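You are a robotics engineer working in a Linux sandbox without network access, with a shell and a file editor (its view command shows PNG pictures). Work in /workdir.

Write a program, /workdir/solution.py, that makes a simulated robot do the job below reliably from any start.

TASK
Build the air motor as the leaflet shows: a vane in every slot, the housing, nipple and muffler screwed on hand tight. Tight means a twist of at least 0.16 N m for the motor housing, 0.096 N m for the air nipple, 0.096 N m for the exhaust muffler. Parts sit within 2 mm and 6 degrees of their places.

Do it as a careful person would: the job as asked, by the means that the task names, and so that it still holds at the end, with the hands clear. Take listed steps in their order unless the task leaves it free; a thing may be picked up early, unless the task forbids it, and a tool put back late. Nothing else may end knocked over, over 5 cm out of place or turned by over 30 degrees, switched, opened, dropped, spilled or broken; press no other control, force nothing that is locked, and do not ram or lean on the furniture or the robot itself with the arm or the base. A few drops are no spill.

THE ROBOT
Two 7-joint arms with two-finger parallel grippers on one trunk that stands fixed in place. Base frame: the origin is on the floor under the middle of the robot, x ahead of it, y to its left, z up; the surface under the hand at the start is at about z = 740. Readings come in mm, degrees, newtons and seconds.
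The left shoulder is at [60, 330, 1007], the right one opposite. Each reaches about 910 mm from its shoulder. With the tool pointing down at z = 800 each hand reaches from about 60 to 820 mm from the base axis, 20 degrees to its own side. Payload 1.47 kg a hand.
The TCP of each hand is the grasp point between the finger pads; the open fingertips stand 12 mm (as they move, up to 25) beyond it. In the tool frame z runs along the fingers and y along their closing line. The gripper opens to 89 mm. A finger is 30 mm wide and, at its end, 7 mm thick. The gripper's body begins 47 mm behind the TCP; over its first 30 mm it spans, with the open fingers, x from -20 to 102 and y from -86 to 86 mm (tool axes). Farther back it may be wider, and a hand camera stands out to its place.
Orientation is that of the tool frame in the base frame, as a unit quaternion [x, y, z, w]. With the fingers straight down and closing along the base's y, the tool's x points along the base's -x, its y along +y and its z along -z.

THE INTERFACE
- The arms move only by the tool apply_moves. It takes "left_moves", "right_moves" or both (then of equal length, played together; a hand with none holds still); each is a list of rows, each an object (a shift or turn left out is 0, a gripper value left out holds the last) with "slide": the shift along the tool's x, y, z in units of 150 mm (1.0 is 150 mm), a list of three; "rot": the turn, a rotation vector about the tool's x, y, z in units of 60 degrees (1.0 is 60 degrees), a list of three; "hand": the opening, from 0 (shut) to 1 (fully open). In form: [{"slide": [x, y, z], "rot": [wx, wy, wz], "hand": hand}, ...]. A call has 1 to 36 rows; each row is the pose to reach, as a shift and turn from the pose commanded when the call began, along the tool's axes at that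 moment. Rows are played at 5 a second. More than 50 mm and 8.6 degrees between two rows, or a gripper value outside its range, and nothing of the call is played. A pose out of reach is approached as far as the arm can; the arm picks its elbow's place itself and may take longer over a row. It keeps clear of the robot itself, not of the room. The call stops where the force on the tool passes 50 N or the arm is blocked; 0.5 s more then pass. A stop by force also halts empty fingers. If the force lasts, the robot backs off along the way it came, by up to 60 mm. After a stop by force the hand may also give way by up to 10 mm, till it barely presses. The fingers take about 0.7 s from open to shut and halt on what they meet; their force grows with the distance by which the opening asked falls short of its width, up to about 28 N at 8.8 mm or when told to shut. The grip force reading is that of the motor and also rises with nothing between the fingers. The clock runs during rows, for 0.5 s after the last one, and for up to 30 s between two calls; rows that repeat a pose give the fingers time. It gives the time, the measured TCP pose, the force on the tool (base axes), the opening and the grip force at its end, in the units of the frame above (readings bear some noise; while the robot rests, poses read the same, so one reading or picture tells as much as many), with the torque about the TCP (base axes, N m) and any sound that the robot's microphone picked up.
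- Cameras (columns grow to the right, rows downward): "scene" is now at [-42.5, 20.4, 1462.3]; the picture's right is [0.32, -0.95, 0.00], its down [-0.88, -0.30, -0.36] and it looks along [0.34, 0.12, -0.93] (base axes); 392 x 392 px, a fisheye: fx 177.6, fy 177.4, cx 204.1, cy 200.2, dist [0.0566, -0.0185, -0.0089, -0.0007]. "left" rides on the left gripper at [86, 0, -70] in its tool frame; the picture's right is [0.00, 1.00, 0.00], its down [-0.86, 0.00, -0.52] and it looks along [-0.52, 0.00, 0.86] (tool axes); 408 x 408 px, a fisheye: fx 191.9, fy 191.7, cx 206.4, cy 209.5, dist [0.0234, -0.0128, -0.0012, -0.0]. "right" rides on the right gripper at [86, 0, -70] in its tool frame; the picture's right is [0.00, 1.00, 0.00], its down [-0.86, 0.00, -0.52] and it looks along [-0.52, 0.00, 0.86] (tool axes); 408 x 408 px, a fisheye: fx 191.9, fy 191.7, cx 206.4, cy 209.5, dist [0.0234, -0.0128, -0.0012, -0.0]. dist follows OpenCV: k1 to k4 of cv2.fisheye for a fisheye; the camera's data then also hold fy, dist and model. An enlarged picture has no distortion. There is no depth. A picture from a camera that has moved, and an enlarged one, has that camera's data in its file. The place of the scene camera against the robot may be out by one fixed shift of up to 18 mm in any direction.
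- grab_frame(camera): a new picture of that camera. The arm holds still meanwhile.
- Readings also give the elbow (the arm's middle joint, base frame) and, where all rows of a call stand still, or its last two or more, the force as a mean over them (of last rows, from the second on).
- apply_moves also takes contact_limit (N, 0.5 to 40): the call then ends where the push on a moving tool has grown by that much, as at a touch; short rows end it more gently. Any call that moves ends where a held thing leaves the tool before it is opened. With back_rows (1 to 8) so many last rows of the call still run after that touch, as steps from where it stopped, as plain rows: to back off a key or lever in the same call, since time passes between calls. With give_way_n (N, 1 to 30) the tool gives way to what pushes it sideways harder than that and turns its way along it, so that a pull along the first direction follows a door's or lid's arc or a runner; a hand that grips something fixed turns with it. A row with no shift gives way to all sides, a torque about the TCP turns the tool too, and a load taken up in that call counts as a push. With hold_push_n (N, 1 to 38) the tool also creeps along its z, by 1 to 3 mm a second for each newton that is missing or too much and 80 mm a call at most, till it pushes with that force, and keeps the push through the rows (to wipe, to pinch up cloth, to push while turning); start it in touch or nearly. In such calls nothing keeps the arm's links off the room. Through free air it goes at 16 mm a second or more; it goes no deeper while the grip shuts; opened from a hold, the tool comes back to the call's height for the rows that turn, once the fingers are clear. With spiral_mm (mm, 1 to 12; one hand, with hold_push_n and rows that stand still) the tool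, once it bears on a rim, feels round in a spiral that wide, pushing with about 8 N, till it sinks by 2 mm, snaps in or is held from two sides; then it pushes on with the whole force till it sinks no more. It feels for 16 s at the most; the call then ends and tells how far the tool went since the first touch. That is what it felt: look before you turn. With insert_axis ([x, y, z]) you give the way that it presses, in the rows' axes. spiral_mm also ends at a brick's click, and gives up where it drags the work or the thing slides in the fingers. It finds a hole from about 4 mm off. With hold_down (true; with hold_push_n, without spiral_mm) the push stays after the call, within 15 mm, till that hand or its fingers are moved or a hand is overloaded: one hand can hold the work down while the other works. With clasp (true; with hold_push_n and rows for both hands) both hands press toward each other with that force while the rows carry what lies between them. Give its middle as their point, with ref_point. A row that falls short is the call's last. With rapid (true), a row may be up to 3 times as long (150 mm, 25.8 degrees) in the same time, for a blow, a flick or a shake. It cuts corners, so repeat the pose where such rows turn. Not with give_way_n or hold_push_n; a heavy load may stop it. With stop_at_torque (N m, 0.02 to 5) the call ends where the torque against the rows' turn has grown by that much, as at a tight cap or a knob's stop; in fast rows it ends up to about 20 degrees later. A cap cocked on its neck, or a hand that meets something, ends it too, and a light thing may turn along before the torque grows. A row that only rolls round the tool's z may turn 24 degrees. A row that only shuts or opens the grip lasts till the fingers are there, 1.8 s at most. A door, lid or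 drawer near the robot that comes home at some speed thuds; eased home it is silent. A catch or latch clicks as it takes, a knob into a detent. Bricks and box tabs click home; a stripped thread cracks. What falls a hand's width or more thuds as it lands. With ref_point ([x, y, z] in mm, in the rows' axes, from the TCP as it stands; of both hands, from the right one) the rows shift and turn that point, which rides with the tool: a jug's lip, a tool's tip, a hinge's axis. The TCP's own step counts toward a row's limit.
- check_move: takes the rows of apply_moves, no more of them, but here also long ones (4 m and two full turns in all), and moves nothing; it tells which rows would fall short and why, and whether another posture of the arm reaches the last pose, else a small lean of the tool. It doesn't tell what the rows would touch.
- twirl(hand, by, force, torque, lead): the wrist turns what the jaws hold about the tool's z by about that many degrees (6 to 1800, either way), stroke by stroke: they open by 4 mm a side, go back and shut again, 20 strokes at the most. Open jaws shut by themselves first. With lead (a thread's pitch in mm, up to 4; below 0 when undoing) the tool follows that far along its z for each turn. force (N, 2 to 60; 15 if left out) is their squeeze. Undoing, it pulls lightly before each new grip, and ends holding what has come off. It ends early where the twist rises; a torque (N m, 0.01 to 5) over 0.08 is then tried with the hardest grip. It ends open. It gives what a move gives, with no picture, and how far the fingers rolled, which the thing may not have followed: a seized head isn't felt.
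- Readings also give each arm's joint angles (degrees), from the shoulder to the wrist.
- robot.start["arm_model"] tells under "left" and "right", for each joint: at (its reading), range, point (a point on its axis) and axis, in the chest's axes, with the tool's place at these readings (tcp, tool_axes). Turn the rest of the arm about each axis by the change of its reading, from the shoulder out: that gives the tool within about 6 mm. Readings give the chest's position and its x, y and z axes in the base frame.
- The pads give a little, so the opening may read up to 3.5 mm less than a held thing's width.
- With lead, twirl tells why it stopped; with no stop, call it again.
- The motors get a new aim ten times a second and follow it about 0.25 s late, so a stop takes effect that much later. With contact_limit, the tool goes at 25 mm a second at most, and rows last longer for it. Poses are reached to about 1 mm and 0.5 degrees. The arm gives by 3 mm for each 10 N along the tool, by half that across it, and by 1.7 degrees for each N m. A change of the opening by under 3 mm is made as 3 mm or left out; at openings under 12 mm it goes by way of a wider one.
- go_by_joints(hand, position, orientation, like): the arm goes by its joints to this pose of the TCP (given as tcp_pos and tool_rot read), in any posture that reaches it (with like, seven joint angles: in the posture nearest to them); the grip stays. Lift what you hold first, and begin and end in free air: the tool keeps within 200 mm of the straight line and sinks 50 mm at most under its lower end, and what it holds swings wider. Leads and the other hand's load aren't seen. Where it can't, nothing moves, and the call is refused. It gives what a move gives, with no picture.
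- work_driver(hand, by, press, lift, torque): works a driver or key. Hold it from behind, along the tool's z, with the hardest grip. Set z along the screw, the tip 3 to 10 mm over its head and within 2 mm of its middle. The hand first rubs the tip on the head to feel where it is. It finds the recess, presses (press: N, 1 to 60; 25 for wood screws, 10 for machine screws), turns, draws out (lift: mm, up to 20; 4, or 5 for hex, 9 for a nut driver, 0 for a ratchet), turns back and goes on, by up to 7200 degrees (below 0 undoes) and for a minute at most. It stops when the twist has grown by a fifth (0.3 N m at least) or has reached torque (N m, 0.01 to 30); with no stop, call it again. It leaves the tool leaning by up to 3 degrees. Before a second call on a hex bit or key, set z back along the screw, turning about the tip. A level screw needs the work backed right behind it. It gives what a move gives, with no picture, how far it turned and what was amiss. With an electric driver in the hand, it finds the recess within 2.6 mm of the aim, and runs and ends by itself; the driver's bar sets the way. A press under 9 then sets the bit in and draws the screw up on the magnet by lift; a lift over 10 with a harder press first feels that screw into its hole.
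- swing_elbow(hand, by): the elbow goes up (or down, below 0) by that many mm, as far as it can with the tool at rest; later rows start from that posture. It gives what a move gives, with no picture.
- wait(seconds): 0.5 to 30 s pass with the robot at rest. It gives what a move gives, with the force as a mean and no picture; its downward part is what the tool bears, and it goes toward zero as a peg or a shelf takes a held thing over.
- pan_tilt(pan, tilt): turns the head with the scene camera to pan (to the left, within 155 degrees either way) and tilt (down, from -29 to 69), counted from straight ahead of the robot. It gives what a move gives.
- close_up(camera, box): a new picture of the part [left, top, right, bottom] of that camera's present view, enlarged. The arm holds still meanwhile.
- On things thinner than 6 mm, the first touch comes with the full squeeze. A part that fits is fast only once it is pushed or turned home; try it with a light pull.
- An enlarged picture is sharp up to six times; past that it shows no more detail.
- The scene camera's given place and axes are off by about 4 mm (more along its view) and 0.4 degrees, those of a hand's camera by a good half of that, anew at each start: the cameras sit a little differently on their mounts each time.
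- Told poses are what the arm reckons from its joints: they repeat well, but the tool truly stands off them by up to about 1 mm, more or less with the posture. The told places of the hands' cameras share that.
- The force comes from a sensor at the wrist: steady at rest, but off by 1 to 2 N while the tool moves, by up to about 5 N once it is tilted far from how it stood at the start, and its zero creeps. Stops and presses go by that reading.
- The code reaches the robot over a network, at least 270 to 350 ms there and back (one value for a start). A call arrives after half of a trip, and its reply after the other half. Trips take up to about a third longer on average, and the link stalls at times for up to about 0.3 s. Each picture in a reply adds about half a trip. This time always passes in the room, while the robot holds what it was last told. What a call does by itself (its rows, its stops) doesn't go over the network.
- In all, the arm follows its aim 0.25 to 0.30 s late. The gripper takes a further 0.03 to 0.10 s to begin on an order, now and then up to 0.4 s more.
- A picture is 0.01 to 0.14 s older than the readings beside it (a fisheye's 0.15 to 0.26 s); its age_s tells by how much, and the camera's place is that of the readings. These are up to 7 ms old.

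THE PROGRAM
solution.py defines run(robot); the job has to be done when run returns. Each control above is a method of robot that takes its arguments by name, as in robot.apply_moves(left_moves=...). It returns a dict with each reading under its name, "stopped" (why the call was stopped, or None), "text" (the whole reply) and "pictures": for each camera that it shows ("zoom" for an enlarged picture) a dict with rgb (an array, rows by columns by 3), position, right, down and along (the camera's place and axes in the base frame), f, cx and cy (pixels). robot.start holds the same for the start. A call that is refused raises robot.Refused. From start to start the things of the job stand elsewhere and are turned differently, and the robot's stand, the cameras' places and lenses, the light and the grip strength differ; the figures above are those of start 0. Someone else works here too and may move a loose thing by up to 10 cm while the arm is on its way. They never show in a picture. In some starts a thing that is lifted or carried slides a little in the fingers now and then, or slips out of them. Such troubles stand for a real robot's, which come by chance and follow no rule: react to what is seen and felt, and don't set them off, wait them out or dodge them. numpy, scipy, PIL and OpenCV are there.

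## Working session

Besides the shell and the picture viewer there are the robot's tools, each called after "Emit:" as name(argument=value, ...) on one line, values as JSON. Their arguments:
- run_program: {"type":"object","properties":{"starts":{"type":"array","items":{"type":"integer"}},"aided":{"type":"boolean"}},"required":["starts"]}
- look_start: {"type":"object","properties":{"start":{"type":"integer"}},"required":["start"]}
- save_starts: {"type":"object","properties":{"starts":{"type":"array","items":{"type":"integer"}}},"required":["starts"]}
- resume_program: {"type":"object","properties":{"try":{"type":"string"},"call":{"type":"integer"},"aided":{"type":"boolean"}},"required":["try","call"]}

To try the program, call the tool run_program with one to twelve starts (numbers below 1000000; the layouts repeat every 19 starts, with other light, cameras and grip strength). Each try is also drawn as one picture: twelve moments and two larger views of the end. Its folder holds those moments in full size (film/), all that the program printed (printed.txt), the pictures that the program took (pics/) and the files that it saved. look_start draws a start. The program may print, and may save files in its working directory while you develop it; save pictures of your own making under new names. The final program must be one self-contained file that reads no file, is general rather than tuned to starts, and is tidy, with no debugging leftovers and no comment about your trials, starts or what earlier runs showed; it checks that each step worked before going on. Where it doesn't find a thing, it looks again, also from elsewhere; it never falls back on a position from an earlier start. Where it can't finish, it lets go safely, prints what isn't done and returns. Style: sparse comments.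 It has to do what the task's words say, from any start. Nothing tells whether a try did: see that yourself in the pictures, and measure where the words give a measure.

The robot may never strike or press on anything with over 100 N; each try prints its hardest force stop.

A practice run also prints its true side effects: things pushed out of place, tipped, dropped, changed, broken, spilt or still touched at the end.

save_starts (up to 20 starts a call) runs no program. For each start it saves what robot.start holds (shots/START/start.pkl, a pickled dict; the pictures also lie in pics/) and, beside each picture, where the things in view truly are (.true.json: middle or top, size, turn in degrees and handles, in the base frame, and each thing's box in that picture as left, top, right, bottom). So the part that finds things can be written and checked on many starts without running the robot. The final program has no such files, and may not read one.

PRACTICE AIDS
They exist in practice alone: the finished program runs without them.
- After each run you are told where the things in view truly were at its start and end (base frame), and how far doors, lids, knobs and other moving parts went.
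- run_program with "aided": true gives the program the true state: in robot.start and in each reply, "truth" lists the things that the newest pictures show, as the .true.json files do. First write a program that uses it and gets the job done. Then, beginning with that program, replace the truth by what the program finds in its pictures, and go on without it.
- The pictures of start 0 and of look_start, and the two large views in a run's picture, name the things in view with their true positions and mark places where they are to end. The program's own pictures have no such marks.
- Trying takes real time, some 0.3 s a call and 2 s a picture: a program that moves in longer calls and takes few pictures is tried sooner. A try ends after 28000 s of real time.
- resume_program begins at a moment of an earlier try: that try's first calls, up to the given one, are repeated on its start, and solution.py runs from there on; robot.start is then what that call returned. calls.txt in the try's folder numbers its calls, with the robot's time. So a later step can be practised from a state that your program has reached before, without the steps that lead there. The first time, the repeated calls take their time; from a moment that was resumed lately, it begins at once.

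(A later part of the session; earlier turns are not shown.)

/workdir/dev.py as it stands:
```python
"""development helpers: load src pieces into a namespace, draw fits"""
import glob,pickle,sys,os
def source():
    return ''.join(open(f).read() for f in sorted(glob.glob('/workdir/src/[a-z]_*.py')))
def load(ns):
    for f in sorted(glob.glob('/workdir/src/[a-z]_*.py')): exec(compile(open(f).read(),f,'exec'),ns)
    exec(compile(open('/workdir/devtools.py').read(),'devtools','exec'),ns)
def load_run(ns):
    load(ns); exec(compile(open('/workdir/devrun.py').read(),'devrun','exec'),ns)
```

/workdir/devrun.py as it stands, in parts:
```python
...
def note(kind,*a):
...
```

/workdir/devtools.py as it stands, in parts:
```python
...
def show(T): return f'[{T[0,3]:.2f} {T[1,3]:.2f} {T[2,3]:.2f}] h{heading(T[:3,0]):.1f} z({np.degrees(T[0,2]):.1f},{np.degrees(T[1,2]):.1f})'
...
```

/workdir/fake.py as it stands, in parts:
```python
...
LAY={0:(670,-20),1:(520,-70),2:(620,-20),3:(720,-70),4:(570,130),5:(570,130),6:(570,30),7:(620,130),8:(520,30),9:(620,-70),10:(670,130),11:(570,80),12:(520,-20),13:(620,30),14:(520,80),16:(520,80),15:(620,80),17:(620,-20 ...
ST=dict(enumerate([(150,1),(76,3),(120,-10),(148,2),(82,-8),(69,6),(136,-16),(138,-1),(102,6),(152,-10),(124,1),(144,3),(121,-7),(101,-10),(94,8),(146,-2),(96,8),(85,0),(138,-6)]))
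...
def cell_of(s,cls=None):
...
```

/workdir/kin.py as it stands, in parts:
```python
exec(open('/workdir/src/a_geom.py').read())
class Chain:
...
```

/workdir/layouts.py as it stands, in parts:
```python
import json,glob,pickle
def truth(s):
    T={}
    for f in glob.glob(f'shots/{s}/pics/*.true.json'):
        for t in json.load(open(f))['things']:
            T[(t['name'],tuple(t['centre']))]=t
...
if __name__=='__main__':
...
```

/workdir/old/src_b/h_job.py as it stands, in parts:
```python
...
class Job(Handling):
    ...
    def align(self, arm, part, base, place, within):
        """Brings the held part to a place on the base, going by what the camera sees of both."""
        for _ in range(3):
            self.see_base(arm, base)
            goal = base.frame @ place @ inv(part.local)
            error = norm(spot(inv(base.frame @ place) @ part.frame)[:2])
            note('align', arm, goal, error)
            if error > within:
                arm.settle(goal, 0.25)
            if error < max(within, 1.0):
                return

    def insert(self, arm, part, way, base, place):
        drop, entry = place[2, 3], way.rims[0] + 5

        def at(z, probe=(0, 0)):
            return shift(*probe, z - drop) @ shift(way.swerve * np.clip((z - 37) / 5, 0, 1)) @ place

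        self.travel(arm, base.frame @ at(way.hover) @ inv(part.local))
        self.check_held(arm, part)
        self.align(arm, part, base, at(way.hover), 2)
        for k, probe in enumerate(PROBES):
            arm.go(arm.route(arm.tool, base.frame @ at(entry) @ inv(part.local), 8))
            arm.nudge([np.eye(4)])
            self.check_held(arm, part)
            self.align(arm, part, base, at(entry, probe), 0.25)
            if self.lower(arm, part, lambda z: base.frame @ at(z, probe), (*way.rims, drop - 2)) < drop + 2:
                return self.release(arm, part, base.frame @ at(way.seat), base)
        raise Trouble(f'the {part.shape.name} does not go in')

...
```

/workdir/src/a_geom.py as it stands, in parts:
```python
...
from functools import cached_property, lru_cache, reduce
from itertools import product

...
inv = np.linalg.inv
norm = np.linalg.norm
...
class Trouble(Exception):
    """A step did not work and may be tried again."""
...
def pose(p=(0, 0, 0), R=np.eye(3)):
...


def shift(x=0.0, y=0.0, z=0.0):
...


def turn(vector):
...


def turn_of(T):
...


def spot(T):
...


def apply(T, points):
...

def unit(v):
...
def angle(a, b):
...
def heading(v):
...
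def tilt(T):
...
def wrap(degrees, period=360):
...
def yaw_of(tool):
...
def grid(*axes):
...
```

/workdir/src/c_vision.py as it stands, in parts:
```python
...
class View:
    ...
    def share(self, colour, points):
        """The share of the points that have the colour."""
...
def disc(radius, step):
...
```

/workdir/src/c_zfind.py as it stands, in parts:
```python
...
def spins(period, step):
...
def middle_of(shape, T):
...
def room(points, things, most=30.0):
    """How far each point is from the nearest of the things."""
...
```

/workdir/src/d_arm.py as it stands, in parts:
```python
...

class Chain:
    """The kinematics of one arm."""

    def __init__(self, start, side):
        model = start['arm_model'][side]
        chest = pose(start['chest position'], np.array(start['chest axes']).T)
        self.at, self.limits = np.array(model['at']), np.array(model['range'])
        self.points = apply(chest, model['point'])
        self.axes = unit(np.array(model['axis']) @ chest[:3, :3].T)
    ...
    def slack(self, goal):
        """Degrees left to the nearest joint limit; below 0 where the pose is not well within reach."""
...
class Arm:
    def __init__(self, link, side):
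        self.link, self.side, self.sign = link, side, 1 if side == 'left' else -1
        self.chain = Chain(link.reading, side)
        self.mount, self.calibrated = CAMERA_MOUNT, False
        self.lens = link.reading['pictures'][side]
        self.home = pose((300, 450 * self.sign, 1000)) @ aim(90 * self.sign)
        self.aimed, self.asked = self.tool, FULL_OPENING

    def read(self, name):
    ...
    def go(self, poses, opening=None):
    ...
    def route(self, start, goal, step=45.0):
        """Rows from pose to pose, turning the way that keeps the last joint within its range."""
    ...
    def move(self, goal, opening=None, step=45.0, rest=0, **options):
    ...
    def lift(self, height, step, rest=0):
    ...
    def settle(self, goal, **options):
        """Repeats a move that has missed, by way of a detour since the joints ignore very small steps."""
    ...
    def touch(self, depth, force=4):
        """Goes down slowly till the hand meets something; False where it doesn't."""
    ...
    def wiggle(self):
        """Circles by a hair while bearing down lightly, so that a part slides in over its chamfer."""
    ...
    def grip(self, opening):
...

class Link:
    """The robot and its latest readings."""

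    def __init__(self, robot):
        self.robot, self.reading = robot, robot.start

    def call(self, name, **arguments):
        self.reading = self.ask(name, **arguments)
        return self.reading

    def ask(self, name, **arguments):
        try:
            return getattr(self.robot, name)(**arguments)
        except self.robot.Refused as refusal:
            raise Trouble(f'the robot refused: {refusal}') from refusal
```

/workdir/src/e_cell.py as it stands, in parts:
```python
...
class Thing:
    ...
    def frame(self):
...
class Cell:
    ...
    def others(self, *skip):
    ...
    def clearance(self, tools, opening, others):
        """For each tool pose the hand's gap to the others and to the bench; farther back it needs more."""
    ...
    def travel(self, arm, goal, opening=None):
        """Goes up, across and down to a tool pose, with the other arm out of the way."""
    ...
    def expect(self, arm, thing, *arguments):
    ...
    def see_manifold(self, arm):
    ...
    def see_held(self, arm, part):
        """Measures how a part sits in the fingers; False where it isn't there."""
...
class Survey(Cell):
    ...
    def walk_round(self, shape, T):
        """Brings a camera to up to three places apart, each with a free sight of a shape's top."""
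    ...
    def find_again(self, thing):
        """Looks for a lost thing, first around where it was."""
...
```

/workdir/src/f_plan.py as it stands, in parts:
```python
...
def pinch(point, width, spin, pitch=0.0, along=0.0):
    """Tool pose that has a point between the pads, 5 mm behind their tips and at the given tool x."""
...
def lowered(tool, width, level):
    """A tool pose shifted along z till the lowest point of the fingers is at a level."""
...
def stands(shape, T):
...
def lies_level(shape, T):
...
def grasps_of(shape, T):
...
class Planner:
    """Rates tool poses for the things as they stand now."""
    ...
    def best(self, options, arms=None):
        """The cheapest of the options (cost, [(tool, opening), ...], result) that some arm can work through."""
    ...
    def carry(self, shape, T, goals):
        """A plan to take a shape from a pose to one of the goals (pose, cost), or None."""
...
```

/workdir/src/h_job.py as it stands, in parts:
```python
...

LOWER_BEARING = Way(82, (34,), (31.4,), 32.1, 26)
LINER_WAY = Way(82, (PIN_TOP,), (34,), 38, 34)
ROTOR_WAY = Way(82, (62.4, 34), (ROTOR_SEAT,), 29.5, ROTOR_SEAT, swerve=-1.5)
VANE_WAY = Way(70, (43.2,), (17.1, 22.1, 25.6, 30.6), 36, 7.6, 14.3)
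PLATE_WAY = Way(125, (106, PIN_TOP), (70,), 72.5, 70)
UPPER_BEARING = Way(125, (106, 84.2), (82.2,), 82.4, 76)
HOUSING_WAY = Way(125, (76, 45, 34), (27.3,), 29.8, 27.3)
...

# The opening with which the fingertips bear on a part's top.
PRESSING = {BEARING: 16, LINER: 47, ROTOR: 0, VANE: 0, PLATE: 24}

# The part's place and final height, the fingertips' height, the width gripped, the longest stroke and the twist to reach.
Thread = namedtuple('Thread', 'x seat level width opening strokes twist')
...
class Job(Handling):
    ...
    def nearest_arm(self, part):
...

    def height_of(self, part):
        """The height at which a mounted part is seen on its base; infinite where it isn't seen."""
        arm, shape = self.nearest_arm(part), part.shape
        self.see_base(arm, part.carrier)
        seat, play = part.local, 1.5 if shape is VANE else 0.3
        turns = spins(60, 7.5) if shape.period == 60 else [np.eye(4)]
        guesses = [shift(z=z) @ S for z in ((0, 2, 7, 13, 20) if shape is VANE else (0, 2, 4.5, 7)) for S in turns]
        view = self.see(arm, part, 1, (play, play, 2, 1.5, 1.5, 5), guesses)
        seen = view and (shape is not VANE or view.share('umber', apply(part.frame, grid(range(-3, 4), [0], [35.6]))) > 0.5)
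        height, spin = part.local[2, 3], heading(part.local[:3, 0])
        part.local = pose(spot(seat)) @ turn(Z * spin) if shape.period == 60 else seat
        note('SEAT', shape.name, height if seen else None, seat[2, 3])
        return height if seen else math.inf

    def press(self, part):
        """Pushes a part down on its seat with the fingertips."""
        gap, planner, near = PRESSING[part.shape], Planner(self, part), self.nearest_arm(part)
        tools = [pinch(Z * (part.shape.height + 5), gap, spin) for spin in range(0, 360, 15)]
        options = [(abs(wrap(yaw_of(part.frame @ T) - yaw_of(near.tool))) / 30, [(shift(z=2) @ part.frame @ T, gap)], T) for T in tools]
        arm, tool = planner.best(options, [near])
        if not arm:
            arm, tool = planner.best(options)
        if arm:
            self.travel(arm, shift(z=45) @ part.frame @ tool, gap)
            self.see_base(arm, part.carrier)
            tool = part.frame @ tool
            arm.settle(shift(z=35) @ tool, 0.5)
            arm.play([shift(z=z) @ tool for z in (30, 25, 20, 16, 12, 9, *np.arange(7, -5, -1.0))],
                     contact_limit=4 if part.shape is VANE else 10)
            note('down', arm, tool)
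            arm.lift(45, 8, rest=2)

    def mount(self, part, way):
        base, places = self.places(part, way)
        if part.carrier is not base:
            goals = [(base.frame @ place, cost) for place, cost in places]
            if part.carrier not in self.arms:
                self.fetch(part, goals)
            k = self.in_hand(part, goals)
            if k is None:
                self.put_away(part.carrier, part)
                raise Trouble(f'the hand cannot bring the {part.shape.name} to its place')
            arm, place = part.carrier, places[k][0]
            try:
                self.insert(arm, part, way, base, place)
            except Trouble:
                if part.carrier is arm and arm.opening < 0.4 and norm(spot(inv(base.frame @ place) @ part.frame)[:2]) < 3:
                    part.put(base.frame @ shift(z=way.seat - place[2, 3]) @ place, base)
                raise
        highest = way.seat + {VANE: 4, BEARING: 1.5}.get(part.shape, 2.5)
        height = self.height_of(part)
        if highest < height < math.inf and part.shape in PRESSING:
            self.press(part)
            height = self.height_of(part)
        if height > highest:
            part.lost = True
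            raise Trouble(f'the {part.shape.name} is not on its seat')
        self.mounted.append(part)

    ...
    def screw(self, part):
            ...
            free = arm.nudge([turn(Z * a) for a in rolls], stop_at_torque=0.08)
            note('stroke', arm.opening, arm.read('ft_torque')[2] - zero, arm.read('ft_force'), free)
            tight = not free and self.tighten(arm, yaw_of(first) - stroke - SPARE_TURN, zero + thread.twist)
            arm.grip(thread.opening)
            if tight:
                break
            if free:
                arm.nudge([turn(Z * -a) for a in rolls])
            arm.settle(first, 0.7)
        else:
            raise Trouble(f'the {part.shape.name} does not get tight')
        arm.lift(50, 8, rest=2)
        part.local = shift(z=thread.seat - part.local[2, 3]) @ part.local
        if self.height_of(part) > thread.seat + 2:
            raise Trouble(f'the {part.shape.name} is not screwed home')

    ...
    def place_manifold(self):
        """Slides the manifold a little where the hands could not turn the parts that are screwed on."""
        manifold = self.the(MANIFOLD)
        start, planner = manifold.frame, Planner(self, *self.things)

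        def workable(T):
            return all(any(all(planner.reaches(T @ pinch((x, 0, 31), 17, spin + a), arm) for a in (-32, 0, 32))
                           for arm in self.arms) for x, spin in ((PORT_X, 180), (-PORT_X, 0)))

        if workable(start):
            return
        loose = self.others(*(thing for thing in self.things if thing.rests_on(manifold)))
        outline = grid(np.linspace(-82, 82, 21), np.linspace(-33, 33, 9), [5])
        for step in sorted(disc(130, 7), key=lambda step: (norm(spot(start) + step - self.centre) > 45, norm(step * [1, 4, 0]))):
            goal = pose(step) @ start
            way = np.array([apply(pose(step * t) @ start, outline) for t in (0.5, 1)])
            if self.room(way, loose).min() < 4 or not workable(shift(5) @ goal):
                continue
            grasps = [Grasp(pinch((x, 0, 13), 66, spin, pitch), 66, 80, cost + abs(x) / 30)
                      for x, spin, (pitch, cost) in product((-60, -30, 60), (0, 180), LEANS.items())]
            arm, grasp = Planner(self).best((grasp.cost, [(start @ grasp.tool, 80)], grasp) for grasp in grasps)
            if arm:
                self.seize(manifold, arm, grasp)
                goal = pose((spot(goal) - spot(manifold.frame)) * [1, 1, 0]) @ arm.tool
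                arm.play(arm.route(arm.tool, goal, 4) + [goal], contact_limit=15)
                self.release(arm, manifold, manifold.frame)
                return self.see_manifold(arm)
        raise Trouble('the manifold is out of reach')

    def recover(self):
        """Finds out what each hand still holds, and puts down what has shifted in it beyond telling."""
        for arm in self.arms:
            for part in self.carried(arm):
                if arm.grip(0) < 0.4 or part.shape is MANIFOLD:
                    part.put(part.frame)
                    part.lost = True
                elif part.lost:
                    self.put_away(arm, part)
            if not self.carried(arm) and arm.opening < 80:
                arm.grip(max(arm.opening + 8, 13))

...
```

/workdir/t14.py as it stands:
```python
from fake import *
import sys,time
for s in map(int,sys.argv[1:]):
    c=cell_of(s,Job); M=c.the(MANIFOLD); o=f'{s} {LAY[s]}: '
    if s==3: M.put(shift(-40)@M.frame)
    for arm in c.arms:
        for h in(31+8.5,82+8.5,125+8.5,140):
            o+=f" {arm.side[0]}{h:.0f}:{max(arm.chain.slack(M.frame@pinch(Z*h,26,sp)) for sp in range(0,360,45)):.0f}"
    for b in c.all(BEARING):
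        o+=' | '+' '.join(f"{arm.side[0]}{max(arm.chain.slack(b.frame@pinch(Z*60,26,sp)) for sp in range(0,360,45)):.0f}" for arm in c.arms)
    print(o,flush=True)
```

```bash
cd /workdir && cat > src/g_hands.py <<'E'


# ---------------------------------------------------------------- picking and placing

# Heights on the base: of the first look, of the rims that are met, of letting go (as planned and at most) and of the seat.
Way = namedtuple('Way', 'hover rims drops deep seat x swerve', defaults=(0, 0))
PROBES = [(0, 0), (0, 0), (0.7, 0), (-0.7, 0), (0, 0.7), (0, -0.7), (1.4, 0), (-1.4, 0), (2.1, 0), (-2.1, 0)]
# The opening with which the fingertips bear on a part's top.
PRESSING = {BEARING: 16, LINER: 47, ROTOR: 0, VANE: 0, PLATE: 24}


class Handling(Survey):
    def seize(self, part, arm, grasp):
        """Closes a hand on a part, after a last look at it from just above."""
        shape, before = part.shape, part.frame
        tool = before @ grasp.tool
        rise = max(40, spot(lowered(tool, grasp.opening, apply(before, shape.hull)[:, 2].max() + 18))[2] - spot(tool)[2])
        self.travel(arm, shift(z=rise) @ tool, grasp.opening)
        self.expect(arm, part, 12, (3, 3, 0.3, 1, 1, 1) if part.carrier and shape is VANE else None)
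        k = 0 if tilt(before) < 20 else 2
        spin = wrap(heading(part.frame[:3, k]) - heading(before[:3, k])) * bool(k or shape.period)
        if norm(part.middle - middle_of(shape, before)) > 7 or abs(spin) > 12:
            raise Trouble(f'the {shape.name} has moved')
        tool = pose(part.middle) @ turn(Z * spin) @ pose(-middle_of(shape, before)) @ tool
        if shape is BEARING and stands(shape, before):
            tool, rise = self.feel_top(arm, part, tool), 27
            arm.move(shift(z=12) @ tool, grasp.opening, 4, rest=3)
        self.descend(arm, shift(z=1.5 * grasp.low) @ tool, rise - 15)
        if grasp.low and arm.touch(6):
            arm.move(shift(z=-1.8) @ arm.aimed, rest=1)
            note('touch', arm, tool)
        for opening in (grasp.width + 3, max(0, grasp.width - 4)) if grasp.low or shape is BEARING else (0,):
            arm.grip(opening)
        note('grip', arm, tool, arm.opening)
        if arm.empty or not grasp.width - 5 < arm.opening < grasp.width + 2:
            raise Trouble(f'the fingers missed the {shape.name}')
        self.take(arm, part)

    def feel_top(self, arm, part, tool):
        """Corrects the height of a bearing and of its grasp by a touch, since it leaves the fingers little to hold."""
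        level, width, _ = HOLDS[BEARING]
        top = shift(z=BEARING.height - level + tip(PRESSING[BEARING]) - tip(width)) @ tool
        arm.move(shift(z=20) @ top, PRESSING[BEARING], 10, rest=2)
        if not arm.move(shift(z=4) @ top, step=4, contact_limit=4) or not arm.touch(8, 3):
            part.lost = True
            raise Trouble('the bearing is not at the height at which it was seen')
        note('touch', arm, top)
        error = shift(z=spot(arm.tool)[2] - spot(top)[2])
        part.put(error @ part.frame, part.carrier)
        arm.lift(6, 3)
        return error @ tool

    def descend(self, arm, tool, height):
        """Comes straight down to a tool pose, feeling for anything in the way."""
        near, close = shift(z=height) @ tool, shift(z=5) @ tool
        arm.move(near, rest=1)
        arm.play(arm.route(near, close, 5) + arm.route(close, tool, 1.7) + [tool], contact_limit=4)
        note('down', arm, tool)
        if spot(arm.tool)[2] - spot(tool)[2] > 3:
            raise Trouble('the fingers came down on something')
        arm.settle(tool, contact_limit=4)

    def take(self, arm, part):
        """Notes that the fingers hold a part; they have pushed it to their middle and squared it up."""
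        local = inv(arm.tool) @ part.frame
        middle, axis = middle_of(part.shape, local), local[:3, 2]
        square = turn(np.degrees(np.cross(axis, unit(axis * ([1, 0, 1] if abs(axis[1]) < 0.7 else Y)))))
        part.put(arm.tool @ pose(middle * [1, 0, 1]) @ square @ pose(-middle) @ local, arm)

    def pick(self, part, plan):
        note('plan', part.shape.name, plan.arm.side, show(plan.start @ plan.grasp.tool), show(plan.goal @ plan.grasp.tool))
        part.put(plan.start, part.carrier)
        self.seize(part, plan.arm, plan.grasp)
        plan.arm.lift(20, 5)

    def check_held(self, arm, part):
        if arm.empty or not self.see_held(arm, part):
            part.lost = True
            raise Trouble(f'the {part.shape.name} is not in the fingers as it was')

    def lower(self, arm, part, path, heights):
        """Lowers the held part along path(z), slowly at the given heights; gives the height reached."""
        floor = spot(path(0))[2]
        z, rows = spot(part.frame)[2] - floor, []
        while z > heights[-1]:
            z = max(heights[-1], z - np.clip(min(z - h for h in heights if z > h - 3) / 2, 1.1, 5))
            rows.append(path(z) @ inv(part.local))
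        arm.play(rows + rows[-1:], contact_limit=5)
        note('lower', arm, rows[-1], spot(part.frame)[2] - floor)
        return spot(part.frame)[2] - floor

    def release(self, arm, part, T, carrier=None):
        arm.grip(max(arm.opening + 10, 13))
        part.put(T, carrier)
        arm.lift(45, 8, rest=2)

    def see_base(self, arm, base):
        self.see_manifold(arm)
        if base.shape is ROTOR:
            base.local = shift(z=ROTOR_SEAT) @ turn(Z * heading(base.local[:3, 0]))
            self.expect(arm, base, 2, (1, 1, 0.05, 0.1, 0.1, 8), [turn(Z * a) for a in range(-24, 25, 6)])

    def align(self, arm, part, base, place, looks):
        """Brings the held part to a place on the base, going by what the camera sees of both."""
        for _ in range(looks):
            self.see_base(arm, base)
            goal = base.frame @ place @ inv(part.local)
            error = norm(spot(inv(base.frame @ place) @ part.frame)[:2])
            note('align', arm, goal, error)
            if error < 1.2 and norm(turn_of(inv(arm.tool) @ goal)) < 1.5:
                return
            arm.move(goal, rest=1)

    def insert(self, arm, part, way, base, place):
        """Lowers the held part into its place and lets go; where it meets a rim, tries a little to the side."""
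        drop, entry = place[2, 3], way.rims[0] + 5
        swerve = way.swerve * (unit(spot(place) * [1, 1, 0]) if way.x else X)

        def at(z, probe=(0, 0)):
            aside = apply(turn(Z * yaw_of(place @ inv(part.local))), (*probe, 0))
            return pose(aside + Z * (z - drop) + swerve * np.clip((z - 37) / 5, 0, 1)) @ place

        self.travel(arm, base.frame @ at(way.hover) @ inv(part.local))
        self.check_held(arm, part)
        self.align(arm, part, base, at(way.hover), 1)
        for k, probe in enumerate(PROBES):
            above = base.frame @ at(entry + 6 * (k == 1), probe) @ inv(part.local)
            arm.go(arm.route(arm.aimed, above, 8) + [above] * 2)
            if k == 1 or part.shape is not VANE:
                self.check_held(arm, part)
            self.align(arm, part, base, at(entry, probe), 3)
            path, heights = lambda z: base.frame @ at(z, probe), (*way.rims, drop - 2)
            height = self.lower(arm, part, path, heights)
            for _ in way.rims if part.shape not in (VANE, BEARING) else ():
                before = height
                if height > way.deep and not arm.empty:
                    arm.wiggle()
                    height = self.lower(arm, part, path, heights)
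                if height > before - 2:
                    break
            if height < way.deep + 0.6 * min(k, 2) or arm.empty:
                return self.release(arm, part, base.frame @ at(way.seat), base)
        self.put_away(arm, part)
        raise Trouble(f'the {part.shape.name} does not go in')

    def free_places(self, part, lean):
        """Poses on a clear patch of the bench, the handiest first, with the part turned up to at most a lean."""
        shape, T = part.shape, part.frame
        T = turn(unit(np.cross(T[:3, 2], Z)) * max(0, tilt(T) - lean)) @ T
        rest = shift(*-middle_of(shape, T)[:2], self.bench - apply(T, shape.hull)[:, 2].min()) @ T
        places = self.centre * [1, 1, 0] + grid(np.arange(-190, -60, 30), np.arange(-240, 241, 30), [0])
        rooms = room(places[:, None] + disc(shape.radius + 20, 10) + Z * (self.bench + 5), self.others(part))
        costs = norm(places - self.centre * [1, 1, 0] + X * 140, axis=1) / 20 - rooms.min(1)
        return [pose(places[k]) @ S @ rest for k in np.argsort(costs)[:12:3] if rooms[k].min() > 5 for S in spins(360, 30)]

    def set_down(self, arm, part, T):
        self.travel(arm, shift(z=35) @ T @ inv(part.local))
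        if arm.empty:
            raise Trouble(f'the {part.shape.name} is not in the fingers')
        seen = self.see_held(arm, part)
        arm.move(shift(z=30) @ T @ inv(part.local))
        if self.lower(arm, part, lambda z: shift(z=z) @ T, (0, -4) if seen else (20, 10, 0, -8)) > (5 if seen else 25):
            raise Trouble(f'something is in the way of the {part.shape.name}')
        self.release(arm, part, T)

    def in_hand(self, part, goals):
        """The best of the goals (pose, cost) to which the hand that holds a part can bring it, or None."""
        arm = part.carrier
        options = ((cost, [(shift(z=3) @ T @ inv(part.local), arm.opening + 8)], k) for k, (T, cost) in enumerate(goals))
        return Planner(self, part).best(options, [arm])[1]

    def put_away(self, arm, part):
        """Sets a held part down on the bench, as upright as may be, to be looked for afresh."""
        for lean in (0, 30, 60, 180):
            goals = [(T, k / 6) for k, T in enumerate(self.free_places(part, lean))]
            k = self.in_hand(part, goals)
            if k is not None:
                self.set_down(arm, part, goals[k][0])
                part.lost = True
                return
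        raise Trouble(f'there is no room to put the {part.shape.name} down')

    def relay(self, part, planner, goals):
        """A plan that brings a part to a place on the bench where it can be taken better, or None."""
        shape, start = part.shape, part.frame
        level = lies_level(shape, start)
        for T in self.free_places(part, 180 * level) if level or stands(shape, start) else ():
            plan = planner.carry(shape, start, [(T, 0)])
            if plan and planner.carry(shape, T, goals):
                return plan
        for lean in (180,) if level else (0, 30, 60, 180):
            places = [T for T in self.free_places(part, lean) if tilt(T) < tilt(start) - 5 or norm(spot(T) - spot(start)) > 50]
            plan = planner.carry(shape, start, [(T, k / 6) for k, T in enumerate(places)])
            if plan:
                return plan
        return None

    def fetch(self, part, goals):
        """Takes a part so that the hand can bring it to one of the goals, by way of the bench if need be."""
        shape = part.shape
        for _ in range(5):
            planner, ready = Planner(self, part), stands(shape, part.frame) or lies_level(shape, part.frame)
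            plan = ready and planner.carry(shape, part.frame, goals)
            if plan:
                return self.pick(part, plan)
            plan = self.relay(part, planner, goals)
            if not plan:
                break
            self.pick(part, plan)
            self.set_down(plan.arm, part, plan.goal)
            if not ready:
                part.lost = True
                self.find_again(part)
        part.lost = True
        raise Trouble(f'no hand can bring the {shape.name} to its place')
E
python3 - <<'E'
p='/workdir/src/h_job.py'; s=open(p).read()
s=s.replace("LOWER_BEARING = Way(82, (34,), (31.4,), 32.1, 26)","LOWER_BEARING = Way(82, (34,), (31,), 31.7, 26)")
s=s.replace("UPPER_BEARING = Way(125, (106, 84.2), (82.2,), 82.4, 76)","UPPER_BEARING = Way(125, (106, 84.2), (81.2,), 81.9, 76)")
s=s.replace("36, 7.6, 14.3)","36, 7.6, 14.2, 0.5)")
s=s.replace("""# The opening with which the fingertips bear on a part's top.
PRESSING = {BEARING: 16, LINER: 47, ROTOR: 0, VANE: 0, PLATE: 24}

""","")
a=s.index("    def height_of("); b=s.index("    def press(")
s=s[:a]+'''    def height_of(self, part):
        """The height at which a mounted part is seen on its base; infinite where it is not seen from any side."""
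        shape, seat = part.shape, part.local
        play = 1.5 if shape is VANE else 0.3
        turns = spins(60, 7.5) if shape.period == 60 else [np.eye(4)]
        guesses = [shift(z=z) @ S for z in ((0, 2, 7, 13, 20) if shape is VANE else (0, 2, 4.5, 7)) for S in turns]
        for arm in chain([self.nearest_arm(part)], self.walk_round(shape, part.frame)):
            self.see_base(arm, part.carrier)
            view = self.see(arm, part, 1, (play, play, 2, 1.5, 1.5, 5), guesses)
            seen = view and (shape is not VANE or view.share('umber', apply(part.frame, grid(range(-3, 4), [0], [35.6]))) > 0.5)
            height, spin = part.local[2, 3], heading(part.local[:3, 0])
            part.local = pose(spot(seat)) @ turn(Z * spin) if shape.period == 60 else seat
            note('SEAT', shape.name, height if seen else None, seat[2, 3])
            if seen:
                return height
        return math.inf

'''+s[b:]
s=s.replace("arm.settle(shift(z=35) @ tool, 0.5)","arm.move(shift(z=35) @ tool, rest=1)")
s=s.replace("part.carrier is arm and arm.opening < 0.4 and","part.carrier is arm and arm.empty and")
s=s.replace("arm.settle(first, 0.7)","arm.settle(first)")
s=s.replace("""                if arm.grip(0) < 0.4 or part.shape is MANIFOLD:""","""                arm.grip(arm.asked)
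                if arm.empty or part.shape is MANIFOLD:""")
s=s.replace("self.room(","room(")
s=s.replace("""                goal = pose((spot(goal) - spot(manifold.frame)) * [1, 1, 0]) @ arm.tool
                arm.play(arm.route(arm.tool, goal, 4) + [goal], contact_limit=15)""","""                arm.move(pose((spot(goal) - spot(manifold.frame)) * [1, 1, 0]) @ arm.aimed, step=4, rest=1, contact_limit=15)""")
open(p,'w').write(s)
p='/workdir/src/a_geom.py'; s=open(p).read()
s=s.replace("from itertools import product","from itertools import chain, product")
open(p,'w').write(s)
p='/workdir/src/d_arm.py'; s=open(p).read()
s=s.replace("class Chain:","class Linkage:").replace("self.chain = Chain(","self.linkage = Linkage(").replace(".chain.",".linkage.")
s=s.replace("class Link:","class Port:")
open(p,'w').write(s)
E
cd /workdir; sed -i 's/class Port:/class Link:/; s/class Linkage:/class Kinematics:/; s/self.linkage = Linkage(/self.kinematics = Kinematics(/; s/\.linkage\./.kinematics./g' src/d_arm.py; sed -i 's/\.chain\./.kinematics./g' src/*.py t14.py; python3 lint.py; ./par.sh t8.py 2>&1 | cut -c1-330
```

```text
undefined note in see
undefined note in see_held
undefined note in inspect
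undefined note in pick_out
undefined note in candidates
undefined note in find_again
undefined note in seize
undefined note in feel_top
undefined note in descend
undefined note in pick
undefined show in pick
undefined note in lower
undefined note in align
undefined note in height_of
undefined note in press
undefined note in screw
undefined note in tighten
undefined note in persist
undefined DEV in build
undefined note in build
unused globals ['Job']
unused methods ['build']
unknown attrs []
long lines [1546] lines 1746
0:  bea r90>90/0 lin l31>-255/0 rot r-123>-120/0 van l-180>-45/0 van l-180>15/0 van l-180>-105/0 van r0>75/15 van r-180>-165/0 van r-180>-225/0 end l-20>-195/0 bea r-255>-255/0 hou r63>60/0 [r92] nip r47>-15/45 [l54] muf r-151>30/37 [r54] 14s
1:  bea r90>90/0 lin r-46>75/0 rot r-142>-135/0 van l-180>-135/0 van l0>-15/0 van l0>45/0 van l-180>-255/0 van l0>-75/0 van l0>-15/0* end l-33>-255/0 bea r15>15/0 hou r-153>-150/0 [r92] nip r-33>57/0 => nip l57>-30/37 [r54] muf r-127>-127/6 => muf l53>15/37 [r54] 18s
2:  bea r90>90/0 lin l33>-120/0 rot l-0>-0/0 van l-180>-240/0 van l-180>60/0 van l0>-0/0 van l0>-60/0 van l-180>-120/0 van l0>-0/0* end l-146>90/0 bea r75>75/0 hou r58>60/0 [r92] nip r-125>-30/37 [l54] muf r-102>30/37 [r54] 15s
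3:  SLIDE r[-28   0   0] bea r90>90/0 lin r-176>-90/0 rot r-239>-240/0 van l-180>-0/15 van l0>-60/15 van r0>60/15 van r0>-240/15 van r0>-180/0 van r-180>-120/0 end l61>-75/15 bea r45>45/0 hou r59>60/0 [r92] nip NONE [r54] muf r-199>-79/6 => muf r-259>30/37 [r54] 17s
4:  bea l-75>-75/0 => bea l0>0/0 => bea l0>0/0 => bea l0>0/0 => bea l0>0/0 => bea NONE lin l73>45/0 rot l-1>-0/0 van l0>30/0 van l0>-90/0 van l-180>90/0 van l-180>-30/15 van l-180>30/0* van l-180>-30/15* end l-236>-225/0 bea r0>-0/0 hou r-49>-45/0 [r70] nip r-62>-30/37 [l54] muf l-186>15/37 [l54] 19s
5:  bea l90>90/0 lin l-36>-240/0 rot l-196>-195/0 van l0>45/0 van l-180>-135/0 van l-180>-255/0 van l-180>-75/0 van l-180>-195/0* van l-180>-195/-15 end l-152>-90/0 bea r60>60/0 hou l53>60/0 [l92] nip l87>-30/37 [l54] muf r-89>30/37 [l54] 14s
6:  bea r90>90/0 lin l-142>-240/0 rot r18>15/0 van l-180>-135/0 van l-180>-255/0 van l-180>45/0 van l-180>-15/0 van l0>-75/0 van l0>-15/0* end l-35>75/0 bea r60>60/0 hou l-59>-60/0 [l92] nip l-182>-30/37 [l54] muf r-255>45/37 [r54] 15s
7:  bea l90>90/0 lin l-128>-240/0 rot l37>30/0 van l0>30/0 van l-180>-150/0 van l-180>-210/0 van l-180>-90/0 van l-180>90/0 van l-180>-30/15 end l-33>90/0 bea r0>0/0 => bea l0>-0/0 hou l-101>-105/0 [l92] nip l-151>-30/37 [l54] muf l-238>15/37 [l54] 15s
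8:  bea r90>90/0 lin l11>-240/0 rot r-143>-150/0 van l-180>-150/0 van l-180>-210/0 van l-180>-90/0 van l0>30/0 van l0>90/0 van r0>-30/0 end l-266>-255/0 bea r60>60/0 hou r8>15/0 [l92] nip l-142>-45/37 [l54] muf l-145>15/37 [r54] 13s
9:  bea r90>90/0 lin r-156>90/0 rot r-159>-165/0 van l-180>-150/0 van l0>30/0 van l0>-90/0 van l0>90/0 van r0>-30/0 van r-180>-210/0 end l-184>90/0 bea r60>60/0 hou r59>60/0 [r92] nip r-254>-30/37 [r54] muf r-35>-35/6 => muf r-215>30/37 [r54] 16s
10:  bea r75>75/0 => bea l90>90/0 lin l31>-105/0 rot r-141>-135/-15 van l0>-30/0 van l0>30/0 van l-180>-150/0 van l-180>-210/0 van l-180>-90/0 van l-180>90/0 end l10>90/0 bea r0>0/0 => bea l0>-0/0 hou l-110>-105/0 [l92] nip l-153>-30/37 [l54] muf r-141>45/37 [l54] 16s
11:  bea r90>90/0 lin l23>75/0 rot r-111>-105/0 van l0>15/0 van l-180>-165/0 van l-180>-225/0 van l-180>75/0 van l-180>-45/0 van l-180>-105/0 end l-84>90/0 bea r0>-0/0 hou l-98>-105/0 [l92] nip l-185>-30/37 [l54] muf r-58>30/37 [l54] 14s
12:  bea r90>90/0 lin l-74>-255/0 rot r-90>-90/0 van l-180>-150/0 van l-180>-210/0 van l0>30/0 van l0>-90/0 van l0>90/0 van r0>-30/0 end l-244>-105/0 bea r-255>-255/0 hou r-62>-60/0 [r92] nip r-157>-30/37 [l54] muf r-181>-121/6 => muf r59>45/37 [r54] 16s
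13:  bea r-255>-255/0 lin l-46>-45/0 rot r-118>-120/0 van l-180>-240/0 van l-180>60/0 van l-180>-0/0 van l-180>-120/0 van l0>-60/0 van l0>-0/0* end l-91>-255/0 bea r45>45/0 hou l-245>-240/0 [r70] nip l-252>-30/37 [l54] muf r-127>-127/6 => muf l53>15/37 [r54] 14s
14:  bea r90>90/0 lin l-201>90/0 rot l73>75/0 van l0>15/0 van l-180>-165/0 van l-180>-225/0 van l-180>-45/0 van l-180>75/0 van l-180>-105/0 end l-89>90/0 bea r0>-0/0 hou l65>60/0 [l92] nip r-84>-30/37 [l54] muf l32>30/45 [l54] 13s
15:  bea r90>90/0 lin l-182>90/0 rot l-116>-120/0 van l-180>-165/0 van l-180>-225/0 van l-180>75/0 van l-180>-45/0 van l-180>15/0 van l-180>-105/0 end l40>90/0 bea r0>-0/0 hou r61>60/0 [l92] nip r-86>-30/37 [l54] muf r-3>-3/0* => muf r-93>15/37 [l54] 16s
16:  bea r60>75/0 lin l-111>90/0 rot r-214>-210/0 van l0>30/0 van l-180>-150/0 van l-180>-210/0 van l-180>-90/0 van l-180>90/0 van r0>-30/0 end l-135>90/0 bea r0>-0/0 hou r64>60/0 [l92] nip r-123>-123/0 => nip l-123>-30/37 [l54] muf r-187>-127/6 => muf l53>30/37 [l54] 18s
17:  bea r90>90/0 lin l-227>90/0 rot r59>60/0 van l-180>-135/0 van l-180>-255/0 van l0>-15/0 van l0>45/0 van l0>-75/0 van l0>-15/0* end l25>-90/0 bea r60>60/0 hou r67>60/0 [r92] nip l-259>-30/37 [l54] muf r-38>30/37 [r54] 13s
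18:  bea r75>75/0 => bea l90>90/0 lin l-183>90/0 rot r45>45/15 van l-180>-180/0 van l-180>-240/0 van l-180>60/0 van l-180>0/0 van l-180>-120/0 van l-180>-60/0 end l-48>-90/0 bea r0>0/0 => bea l0>-0/0 hou l54>60/0 [l92] nip r-160>-130/0 => nip l50>-30/37 [l54] muf r-117>-117/6 => muf l63>15/37 [l54] 18s
```

```bash
cd /workdir && cat > t16.py <<'E'
from fake import *
c=cell_of(4,Job); M=c.the(MANIFOLD); b=c.all(BEARING)[0]; P=Planner(c,b)
print([(t.shape.name,spot(t.frame).round()) for t in c.things if t.shape not in(VANE,)])
for spin in range(0,360,15):
    tool=M.frame@shift(z=31)@pinch(Z*9,26,spin)
    g,f=c.clearance([shift(z=z) @ tool for z in (0, 7, 25, 55, 85)],34,P.others)
    print(spin,round(yaw_of(tool)),g.round(1),[round(min(a.kinematics.slack(shift(z=z)@tool) for z in(0,55))) for a in c.arms])
c=cell_of(3,Job); M=c.the(MANIFOLD); M.put(shift(-28)@M.frame); n=c.the(NIPPLE); P=Planner(c,n)
print([(t.shape.name,spot(t.frame).round()) for t in c.things if t.shape not in(VANE,)])
for g in grasps_of(NIPPLE,n.frame):
    tool=n.frame@g.tool
    gg,f=c.clearance([shift(z=z) @ tool for z in (0, 7, 25, 55, 85)],g.opening,P.others)
    print(g.width,round(yaw_of(tool)),round(angle(tool[:3,2],-Z)),gg.round(1),f[0].round(1),[round(min(a.kinematics.slack(shift(z=z)@tool) for z in(0,55))) for a in c.arms])
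E
python3 t16.py
```

```text
[('manifold', array([570., 130., 740.])), ('stand', array([652., 370., 740.])), ('stand', array([ 676., -110.,  740.])), ('rack', array([460., 375., 740.])), ('rack', array([ 580., -126.,  740.])), ('bearing', array([580., -83., 764.])), ('bearing', array([ 580., -139.,  764.])), ('nipple', array([ 387., -286.,  748.])), ('liner', array([557., 321., 740.])), ('end plate', array([382., 450., 740.])), ('muffler', array([448.,  -1., 751.])), ('housing', array([ 469., -142.,  740.])), ('rotor', array([474., 108., 740.]))]
0 90 [-4.9 -3.3  0.9  7.9 14.9] [72, 43]
15 -255 [-4.7 -3.1  1.1  8.1 15.1] [72, 58]
30 -240 [ 0.1  1.8  4.8 13.  20. ] [72, 59]
45 -225 [-2.7 -2.1 -0.9 10.5 12.2] [72, 59]
60 -210 [-8.9 -8.9 -7.5 -6.  -4. ] [72, 59]
75 -195 [-29.1 -28.7 -27.5 -22.4 -15.4] [72, 59]
90 -180 [-30.3 -29.6 -26.2 -19.2 -13.9] [72, 59]
105 -165 [-32.5 -32.5 -28.7 -21.7 -14.7] [72, 59]
120 -150 [-26.7 -25.1 -20.9 -13.9  -6.9] [72, 59]
135 -135 [-12.5 -10.9  -6.7   0.3   7.3] [72, 59]
150 -120 [-4.9 -3.2  1.   8.  15. ] [72, 59]
165 -105 [-4.8 -3.2  1.   8.  15. ] [72, 59]
180 -90 [-4.9 -3.3  0.9  7.9 14.9] [64, 59]
195 -75 [-4.7 -3.1  1.1  8.1 15.1] [49, 59]
210 -60 [ 0.1  1.8  4.8 13.  20. ] [34, 59]
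225 -45 [-2.7 -2.1 -0.9 15.6 22. ] [19, 59]
240 -30 [-1.9 -1.2 -0.  15.6 22. ] [4, 59]
255 -15 [-2.9 -2.1 -1.1 15.6 22. ] [1, 52]
270 0 [-2.1 -1.4 -0.3 15.6 22. ] [16, 37]
285 15 [-2.9 -2.1 -1.1 15.6 22. ] [31, 22]
300 30 [-1.9 -1.2 -0.  15.6 22. ] [46, 7]
315 45 [-2.7 -2.1 -0.9 12.9 19.5] [61, -2]
330 60 [-4.9 -3.2  1.   8.  15. ] [72, 13]
345 75 [-4.8 -3.2  1.   8.  15. ] [72, 28]
[('manifold', array([692., -70., 740.])), ('stand', array([868., 170., 740.])), ('stand', array([ 826., -310.,  740.])), ('rack', array([610., 175., 740.])), ('rack', array([ 730., -326.,  740.])), ('bearing', array([ 730., -283.,  764.])), ('bearing', array([ 730., -339.,  764.])), ('nipple', array([ 777., -184.,  748.])), ('liner', array([626., -14., 740.])), ('end plate', array([758., 258., 740.])), ('muffler', array([ 611., -184.,  751.])), ('housing', array([ 528., -198.,  740.])), ('rotor', array([536., -60., 740.]))]
44.1 83 0 [-3.9 -3.7  8.6 22.  22. ] 2.7 [-1, 43]
44.1 83 15 [-4.6 -3.1 12.7 22.  22. ] 2.7 [-1, 57]
44.1 83 15 [-3.3  1.9  9.4 22.  22. ] 2.7 [-1, -1]
44.1 83 30 [-4.6 -5.   6.9 22.  22. ] 2.5 [-1, 58]
44.1 83 30 [ 0.3  3.4 10.1 22.  22. ] 2.5 [-1, -1]
44.1 83 0 [-7.3 -5.3 12.7 22.  22. ] 2.7 [-1, 47]
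44.1 83 15 [-7.3 -5.3 12.7 22.  22. ] 2.7 [-1, 57]
44.1 83 15 [-5.7 -0.1 14.  22.  22. ] 2.7 [-1, -1]
44.1 83 30 [-7.3 -5.5  8.2 22.  22. ] 2.5 [-1, 58]
44.1 83 30 [-2.2  3.  14.6 22.  22. ] 2.5 [-1, -1]
44.1 83 0 [ 0.2  0.3  5.7 22.  22. ] 2.7 [-1, 40]
44.1 83 15 [ 0.3  0.3 10.9 22.  22. ] 2.7 [-1, 56]
44.1 83 15 [ 0.2  0.3  5.7 22.  22. ] 2.7 [-1, -1]
44.1 83 30 [-6.  -5.5  6.9 22.  22. ] 2.5 [-1, 57]
44.1 83 30 [ 0.1  0.4  5.6 22.  22. ] 2.5 [-1, -1]
44.1 -97 0 [-3.9 -3.7  8.6 22.  22. ] 2.7 [-1, 43]
44.1 -97 15 [-3.3  1.9  9.4 22.  22. ] 2.7 [-1, -1]
44.1 -97 15 [-4.6 -3.1 12.7 22.  22. ] 2.7 [-1, 57]
44.1 -97 30 [ 0.3  3.4 10.1 22.  22. ] 2.5 [-1, -1]
44.1 -97 30 [-4.1 -2.1 12.5 22.  22. ] 2.5 [-1, 58]
44.1 -97 0 [ 0.2  0.3  5.7 22.  22. ] 2.7 [-1, 40]
44.1 -97 15 [ 0.2  0.3  5.7 22.  22. ] 2.7 [-1, -1]
44.1 -97 15 [ 0.3  0.3 10.9 22.  22. ] 2.7 [-1, 56]
44.1 -97 30 [ 0.1  0.4  5.6 22.  22. ] 2.5 [-1, -1]
44.1 -97 30 [ 0.4  2.8 12.5 22.  22. ] 2.5 [-1, 57]
44.1 -97 0 [-7.3 -5.3 12.7 22.  22. ] 2.7 [-1, 47]
44.1 -97 15 [-5.7 -0.1 14.  22.  22. ] 2.7 [-1, -1]
44.1 -97 15 [-7.3 -5.3 12.7 22.  22. ] 2.7 [-1, 57]
44.1 -97 30 [-2.2  3.  14.6 22.  22. ] 2.5 [-1, -1]
44.1 -97 30 [-7.3 -5.5 12.5 22.  22. ] 2.5 [-1, 58]
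11.3 -7 60 [-11.6 -10.5 -11.3  -1.7  20.1] -42.9 [34, 38]
11.3 -187 60 [-7.3 -6.7 11.3 22.  22. ] 1.3 [34, 38]
11.3 -7 53 [-10.8  -9.3  -7.8   8.5  22. ] -29.8 [35, 51]
11.3 -187 53 [-7.2 -6.7 11.3 22.  22. ] 1.3 [35, 51]
11.3 -7 45 [-7.4 -8.7 -5.3 19.  22. ] -14.3 [-1, 64]
11.3 -187 45 [-7.4 -6.7 11.3 22.  22. ] 1.3 [-1, 64]
11.3 -7 37 [-9.3 -9.4  8.3 22.  22. ] 1.3 [-1, 46]
11.3 -187 37 [-6.8 -6.7 11.3 22.  22. ] 1.3 [-1, 71]
11.3 -7 30 [-7.1 -6.7  7.9 22.  22. ] 1.3 [-1, 35]
11.3 -187 30 [-7.1 -6.7  7.9 22.  22. ] 1.3 [-1, 72]
19 -7 0 [-6.4 -6.6 11.4 22.  22. ] 1.4 [-1, 14]
19 -187 0 [-6.4 -6.6 11.4 22.  22. ] 1.4 [-1, 32]
19 -7 0 [-6.4 -6.6 11.4 22.  22. ] 1.4 [-1, 14]
19 -187 0 [-6.4 -6.6 11.4 22.  22. ] 1.4 [-1, 44]
19 -7 0 [-6.4 -5.8 11.4 22.  22. ] 1.4 [-1, -1]
19 -187 0 [-6.4 -5.8 11.4 22.  22. ] 1.4 [-1, -1]
19 -7 0 [-6.4 -6.6  9.  22.  22. ] 1.4 [-1, 14]
19 -187 0 [-6.4 -6.6  9.  22.  22. ] 1.4 [-1, 50]
19 -7 0 [ 0.1  0.1 11.4 22.  22. ] 1.4 [-1, -1]
19 -187 0 [-2.3  0.1 11.4 22.  22. ] 1.4 [-1, -1]
```

```bash
cd /workdir && cat > t16.py <<'E'
from fake import *
c=cell_of(4,Job); M=c.the(MANIFOLD); b=c.all(BEARING)[0]; P=Planner(c,b)
for spin in np.arange(15,50,2.5):
    tool=M.frame@shift(z=31)@pinch(Z*9,26,spin)
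    print(spin,[(c.clearance([tool],o,[(MANIFOLD,M.frame)])[0].round(1),c.clearance([tool],o,[(ROTOR,c.the(ROTOR).frame)])[0].round(1)) for o in (34,32)])
c=cell_of(3,Job); M=c.the(MANIFOLD); M.put(shift(-28)@M.frame); n=c.the(NIPPLE); P=Planner(c,n)
for g in list(grasps_of(NIPPLE,n.frame))[10:25]:
    tool=n.frame@g.tool
    print([[(s.name,c.clearance([tool],o,[(s,T)])[0][0].round(1)) for s,T in P.others if c.clearance([tool],o,[(s,T)])[0][0]<3] for o in (54,50)])
E
python3 t16.py; grep -h "grip off" runs/026_start35/log.txt | awk '{print $NF}' | tr '\n' ' '
```

```text
15.0 [(array([1.4]), array([21.6])), (array([1.3]), array([22.]))]
17.5 [(array([1.4]), array([21.3])), (array([1.3]), array([22.]))]
20.0 [(array([1.4]), array([21.4])), (array([1.3]), array([22.]))]
22.5 [(array([1.4]), array([20.2])), (array([1.3]), array([20.9]))]
25.0 [(array([1.4]), array([19.5])), (array([1.3]), array([20.1]))]
27.5 [(array([1.4]), array([19.2])), (array([1.3]), array([19.9]))]
30.0 [(array([1.4]), array([19.4])), (array([1.]), array([20.]))]
32.5 [(array([0.7]), array([20.1])), (array([-0.]), array([20.6]))]
35.0 [(array([-0.3]), array([21.2])), (array([-1.1]), array([21.7]))]
37.5 [(array([-1.4]), array([22.])), (array([-1.5]), array([22.]))]
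40.0 [(array([-1.4]), array([22.])), (array([-1.5]), array([22.]))]
42.5 [(array([-2.]), array([22.])), (array([-1.9]), array([22.]))]
45.0 [(array([-2.7]), array([22.])), (array([-2.]), array([22.]))]
47.5 [(array([-2.6]), array([22.])), (array([-1.5]), array([22.]))]
[[('manifold', np.float64(0.2))], [('manifold', np.float64(2.0))]]
[[('manifold', np.float64(0.3)), ('rack', np.float64(2.4))], [('manifold', np.float64(2.1)), ('rack', np.float64(2.3))]]
[[('manifold', np.float64(0.2))], [('manifold', np.float64(2.0))]]
[[('manifold', np.float64(2.3)), ('rack', np.float64(-1.1)), ('bearing', np.float64(-6.0))], [('manifold', np.float64(2.2)), ('rack', np.float64(-1.1)), ('bearing', np.float64(-6.0))]]
[[('manifold', np.float64(0.1))], [('manifold', np.float64(0.4))]]
[[('rack', np.float64(-3.9))], [('rack', np.float64(-4.1))]]
[[('rack', np.float64(-3.3))], [('rack', np.float64(-3.7))]]
[[('rack', np.float64(-4.6))], [('rack', np.float64(-4.6))]]
[[('manifold', np.float64(0.3)), ('rack', np.float64(1.7))], [('manifold', np.float64(1.5)), ('rack', np.float64(1.2))]]
[[('rack', np.float64(-4.1))], [('rack', np.float64(-4.0))]]
[[('manifold', np.float64(0.2))], [('manifold', np.float64(2.0))]]
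[[('manifold', np.float64(0.2))], [('manifold', np.float64(2.0))]]
[[('manifold', np.float64(0.3)), ('rack', np.float64(2.4))], [('manifold', np.float64(2.1)), ('rack', np.float64(2.3))]]
[[('manifold', np.float64(0.1))], [('manifold', np.float64(0.4))]]
[[('manifold', np.float64(2.3)), ('rack', np.float64(0.4))], [('manifold', np.float64(2.2)), ('rack', np.float64(0.5))]]
25.5 57.2 9.6 2.9 2.9 2.9 2.9 2.9 2.9 2.9 34.1 25.5 64.7 19.5 12.0 19.5 15.1 
```

```bash
cd /workdir && python3 - <<'E'
from layouts import truth
from fake import LAY,ST
for s in range(19):
    x,y=LAY[s]
    print(s,ST[s],[(t['name'][:22],[round(a-b) for a,b in zip(t['centre'],(x,y,740))],t['size'],t['yaw']) for t in truth(s) if 'leaf' in t['name'] or 'stand' in t['name']][:3])
E
ls shots/4/pics
```

```text
0 (150, 1) []
1 (76, 3) [('motor leaflet', [179, 252, 133], [420.0, 193.0, 265.0], -87.0)]
2 (120, -10) []
3 (148, 2) []
4 (82, -8) [('fuse leaflet', [206, -220, 133], [420.0, 193.0, 265.0], 90.0)]
5 (69, 6) [('fuse leaflet', [206, -220, 133], [420.0, 193.0, 265.0], 90.0)]
6 (136, -16) [('motor leaflet', [245, 244, 133], [420.0, 193.0, 265.0], -106.0)]
7 (138, -1) [('motor leaflet', [240, 218, 133], [420.0, 193.0, 265.0], -92.0)]
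8 (102, 6) [('fuse leaflet', [206, -220, 133], [420.0, 193.0, 265.0], 90.0)]
9 (152, -10) []
10 (124, 1) []
11 (144, 3) [('fuse leaflet', [206, -220, 133], [420.0, 193.0, 265.0], 90.0)]
12 (121, -7) [('fuse leaflet', [206, -220, 133], [420.0, 193.0, 265.0], 90.0)]
13 (101, -10) []
14 (94, 8) [('fuse leaflet', [206, -220, 133], [420.0, 193.0, 265.0], 90.0)]
15 (146, -2) []
16 (96, 8) [('motor leaflet', [187, 291, 133], [420.0, 193.0, 265.0], -81.0)]
17 (85, 0) [('fuse leaflet', [206, -220, 133], [420.0, 193.0, 265.0], 90.0)]
18 (138, -6) []
000_left.json
000_left.png
000_left.true.json
000_right.json
000_right.png
000_right.true.json
000_scene.json
000_scene.png
000_scene.true.json
```

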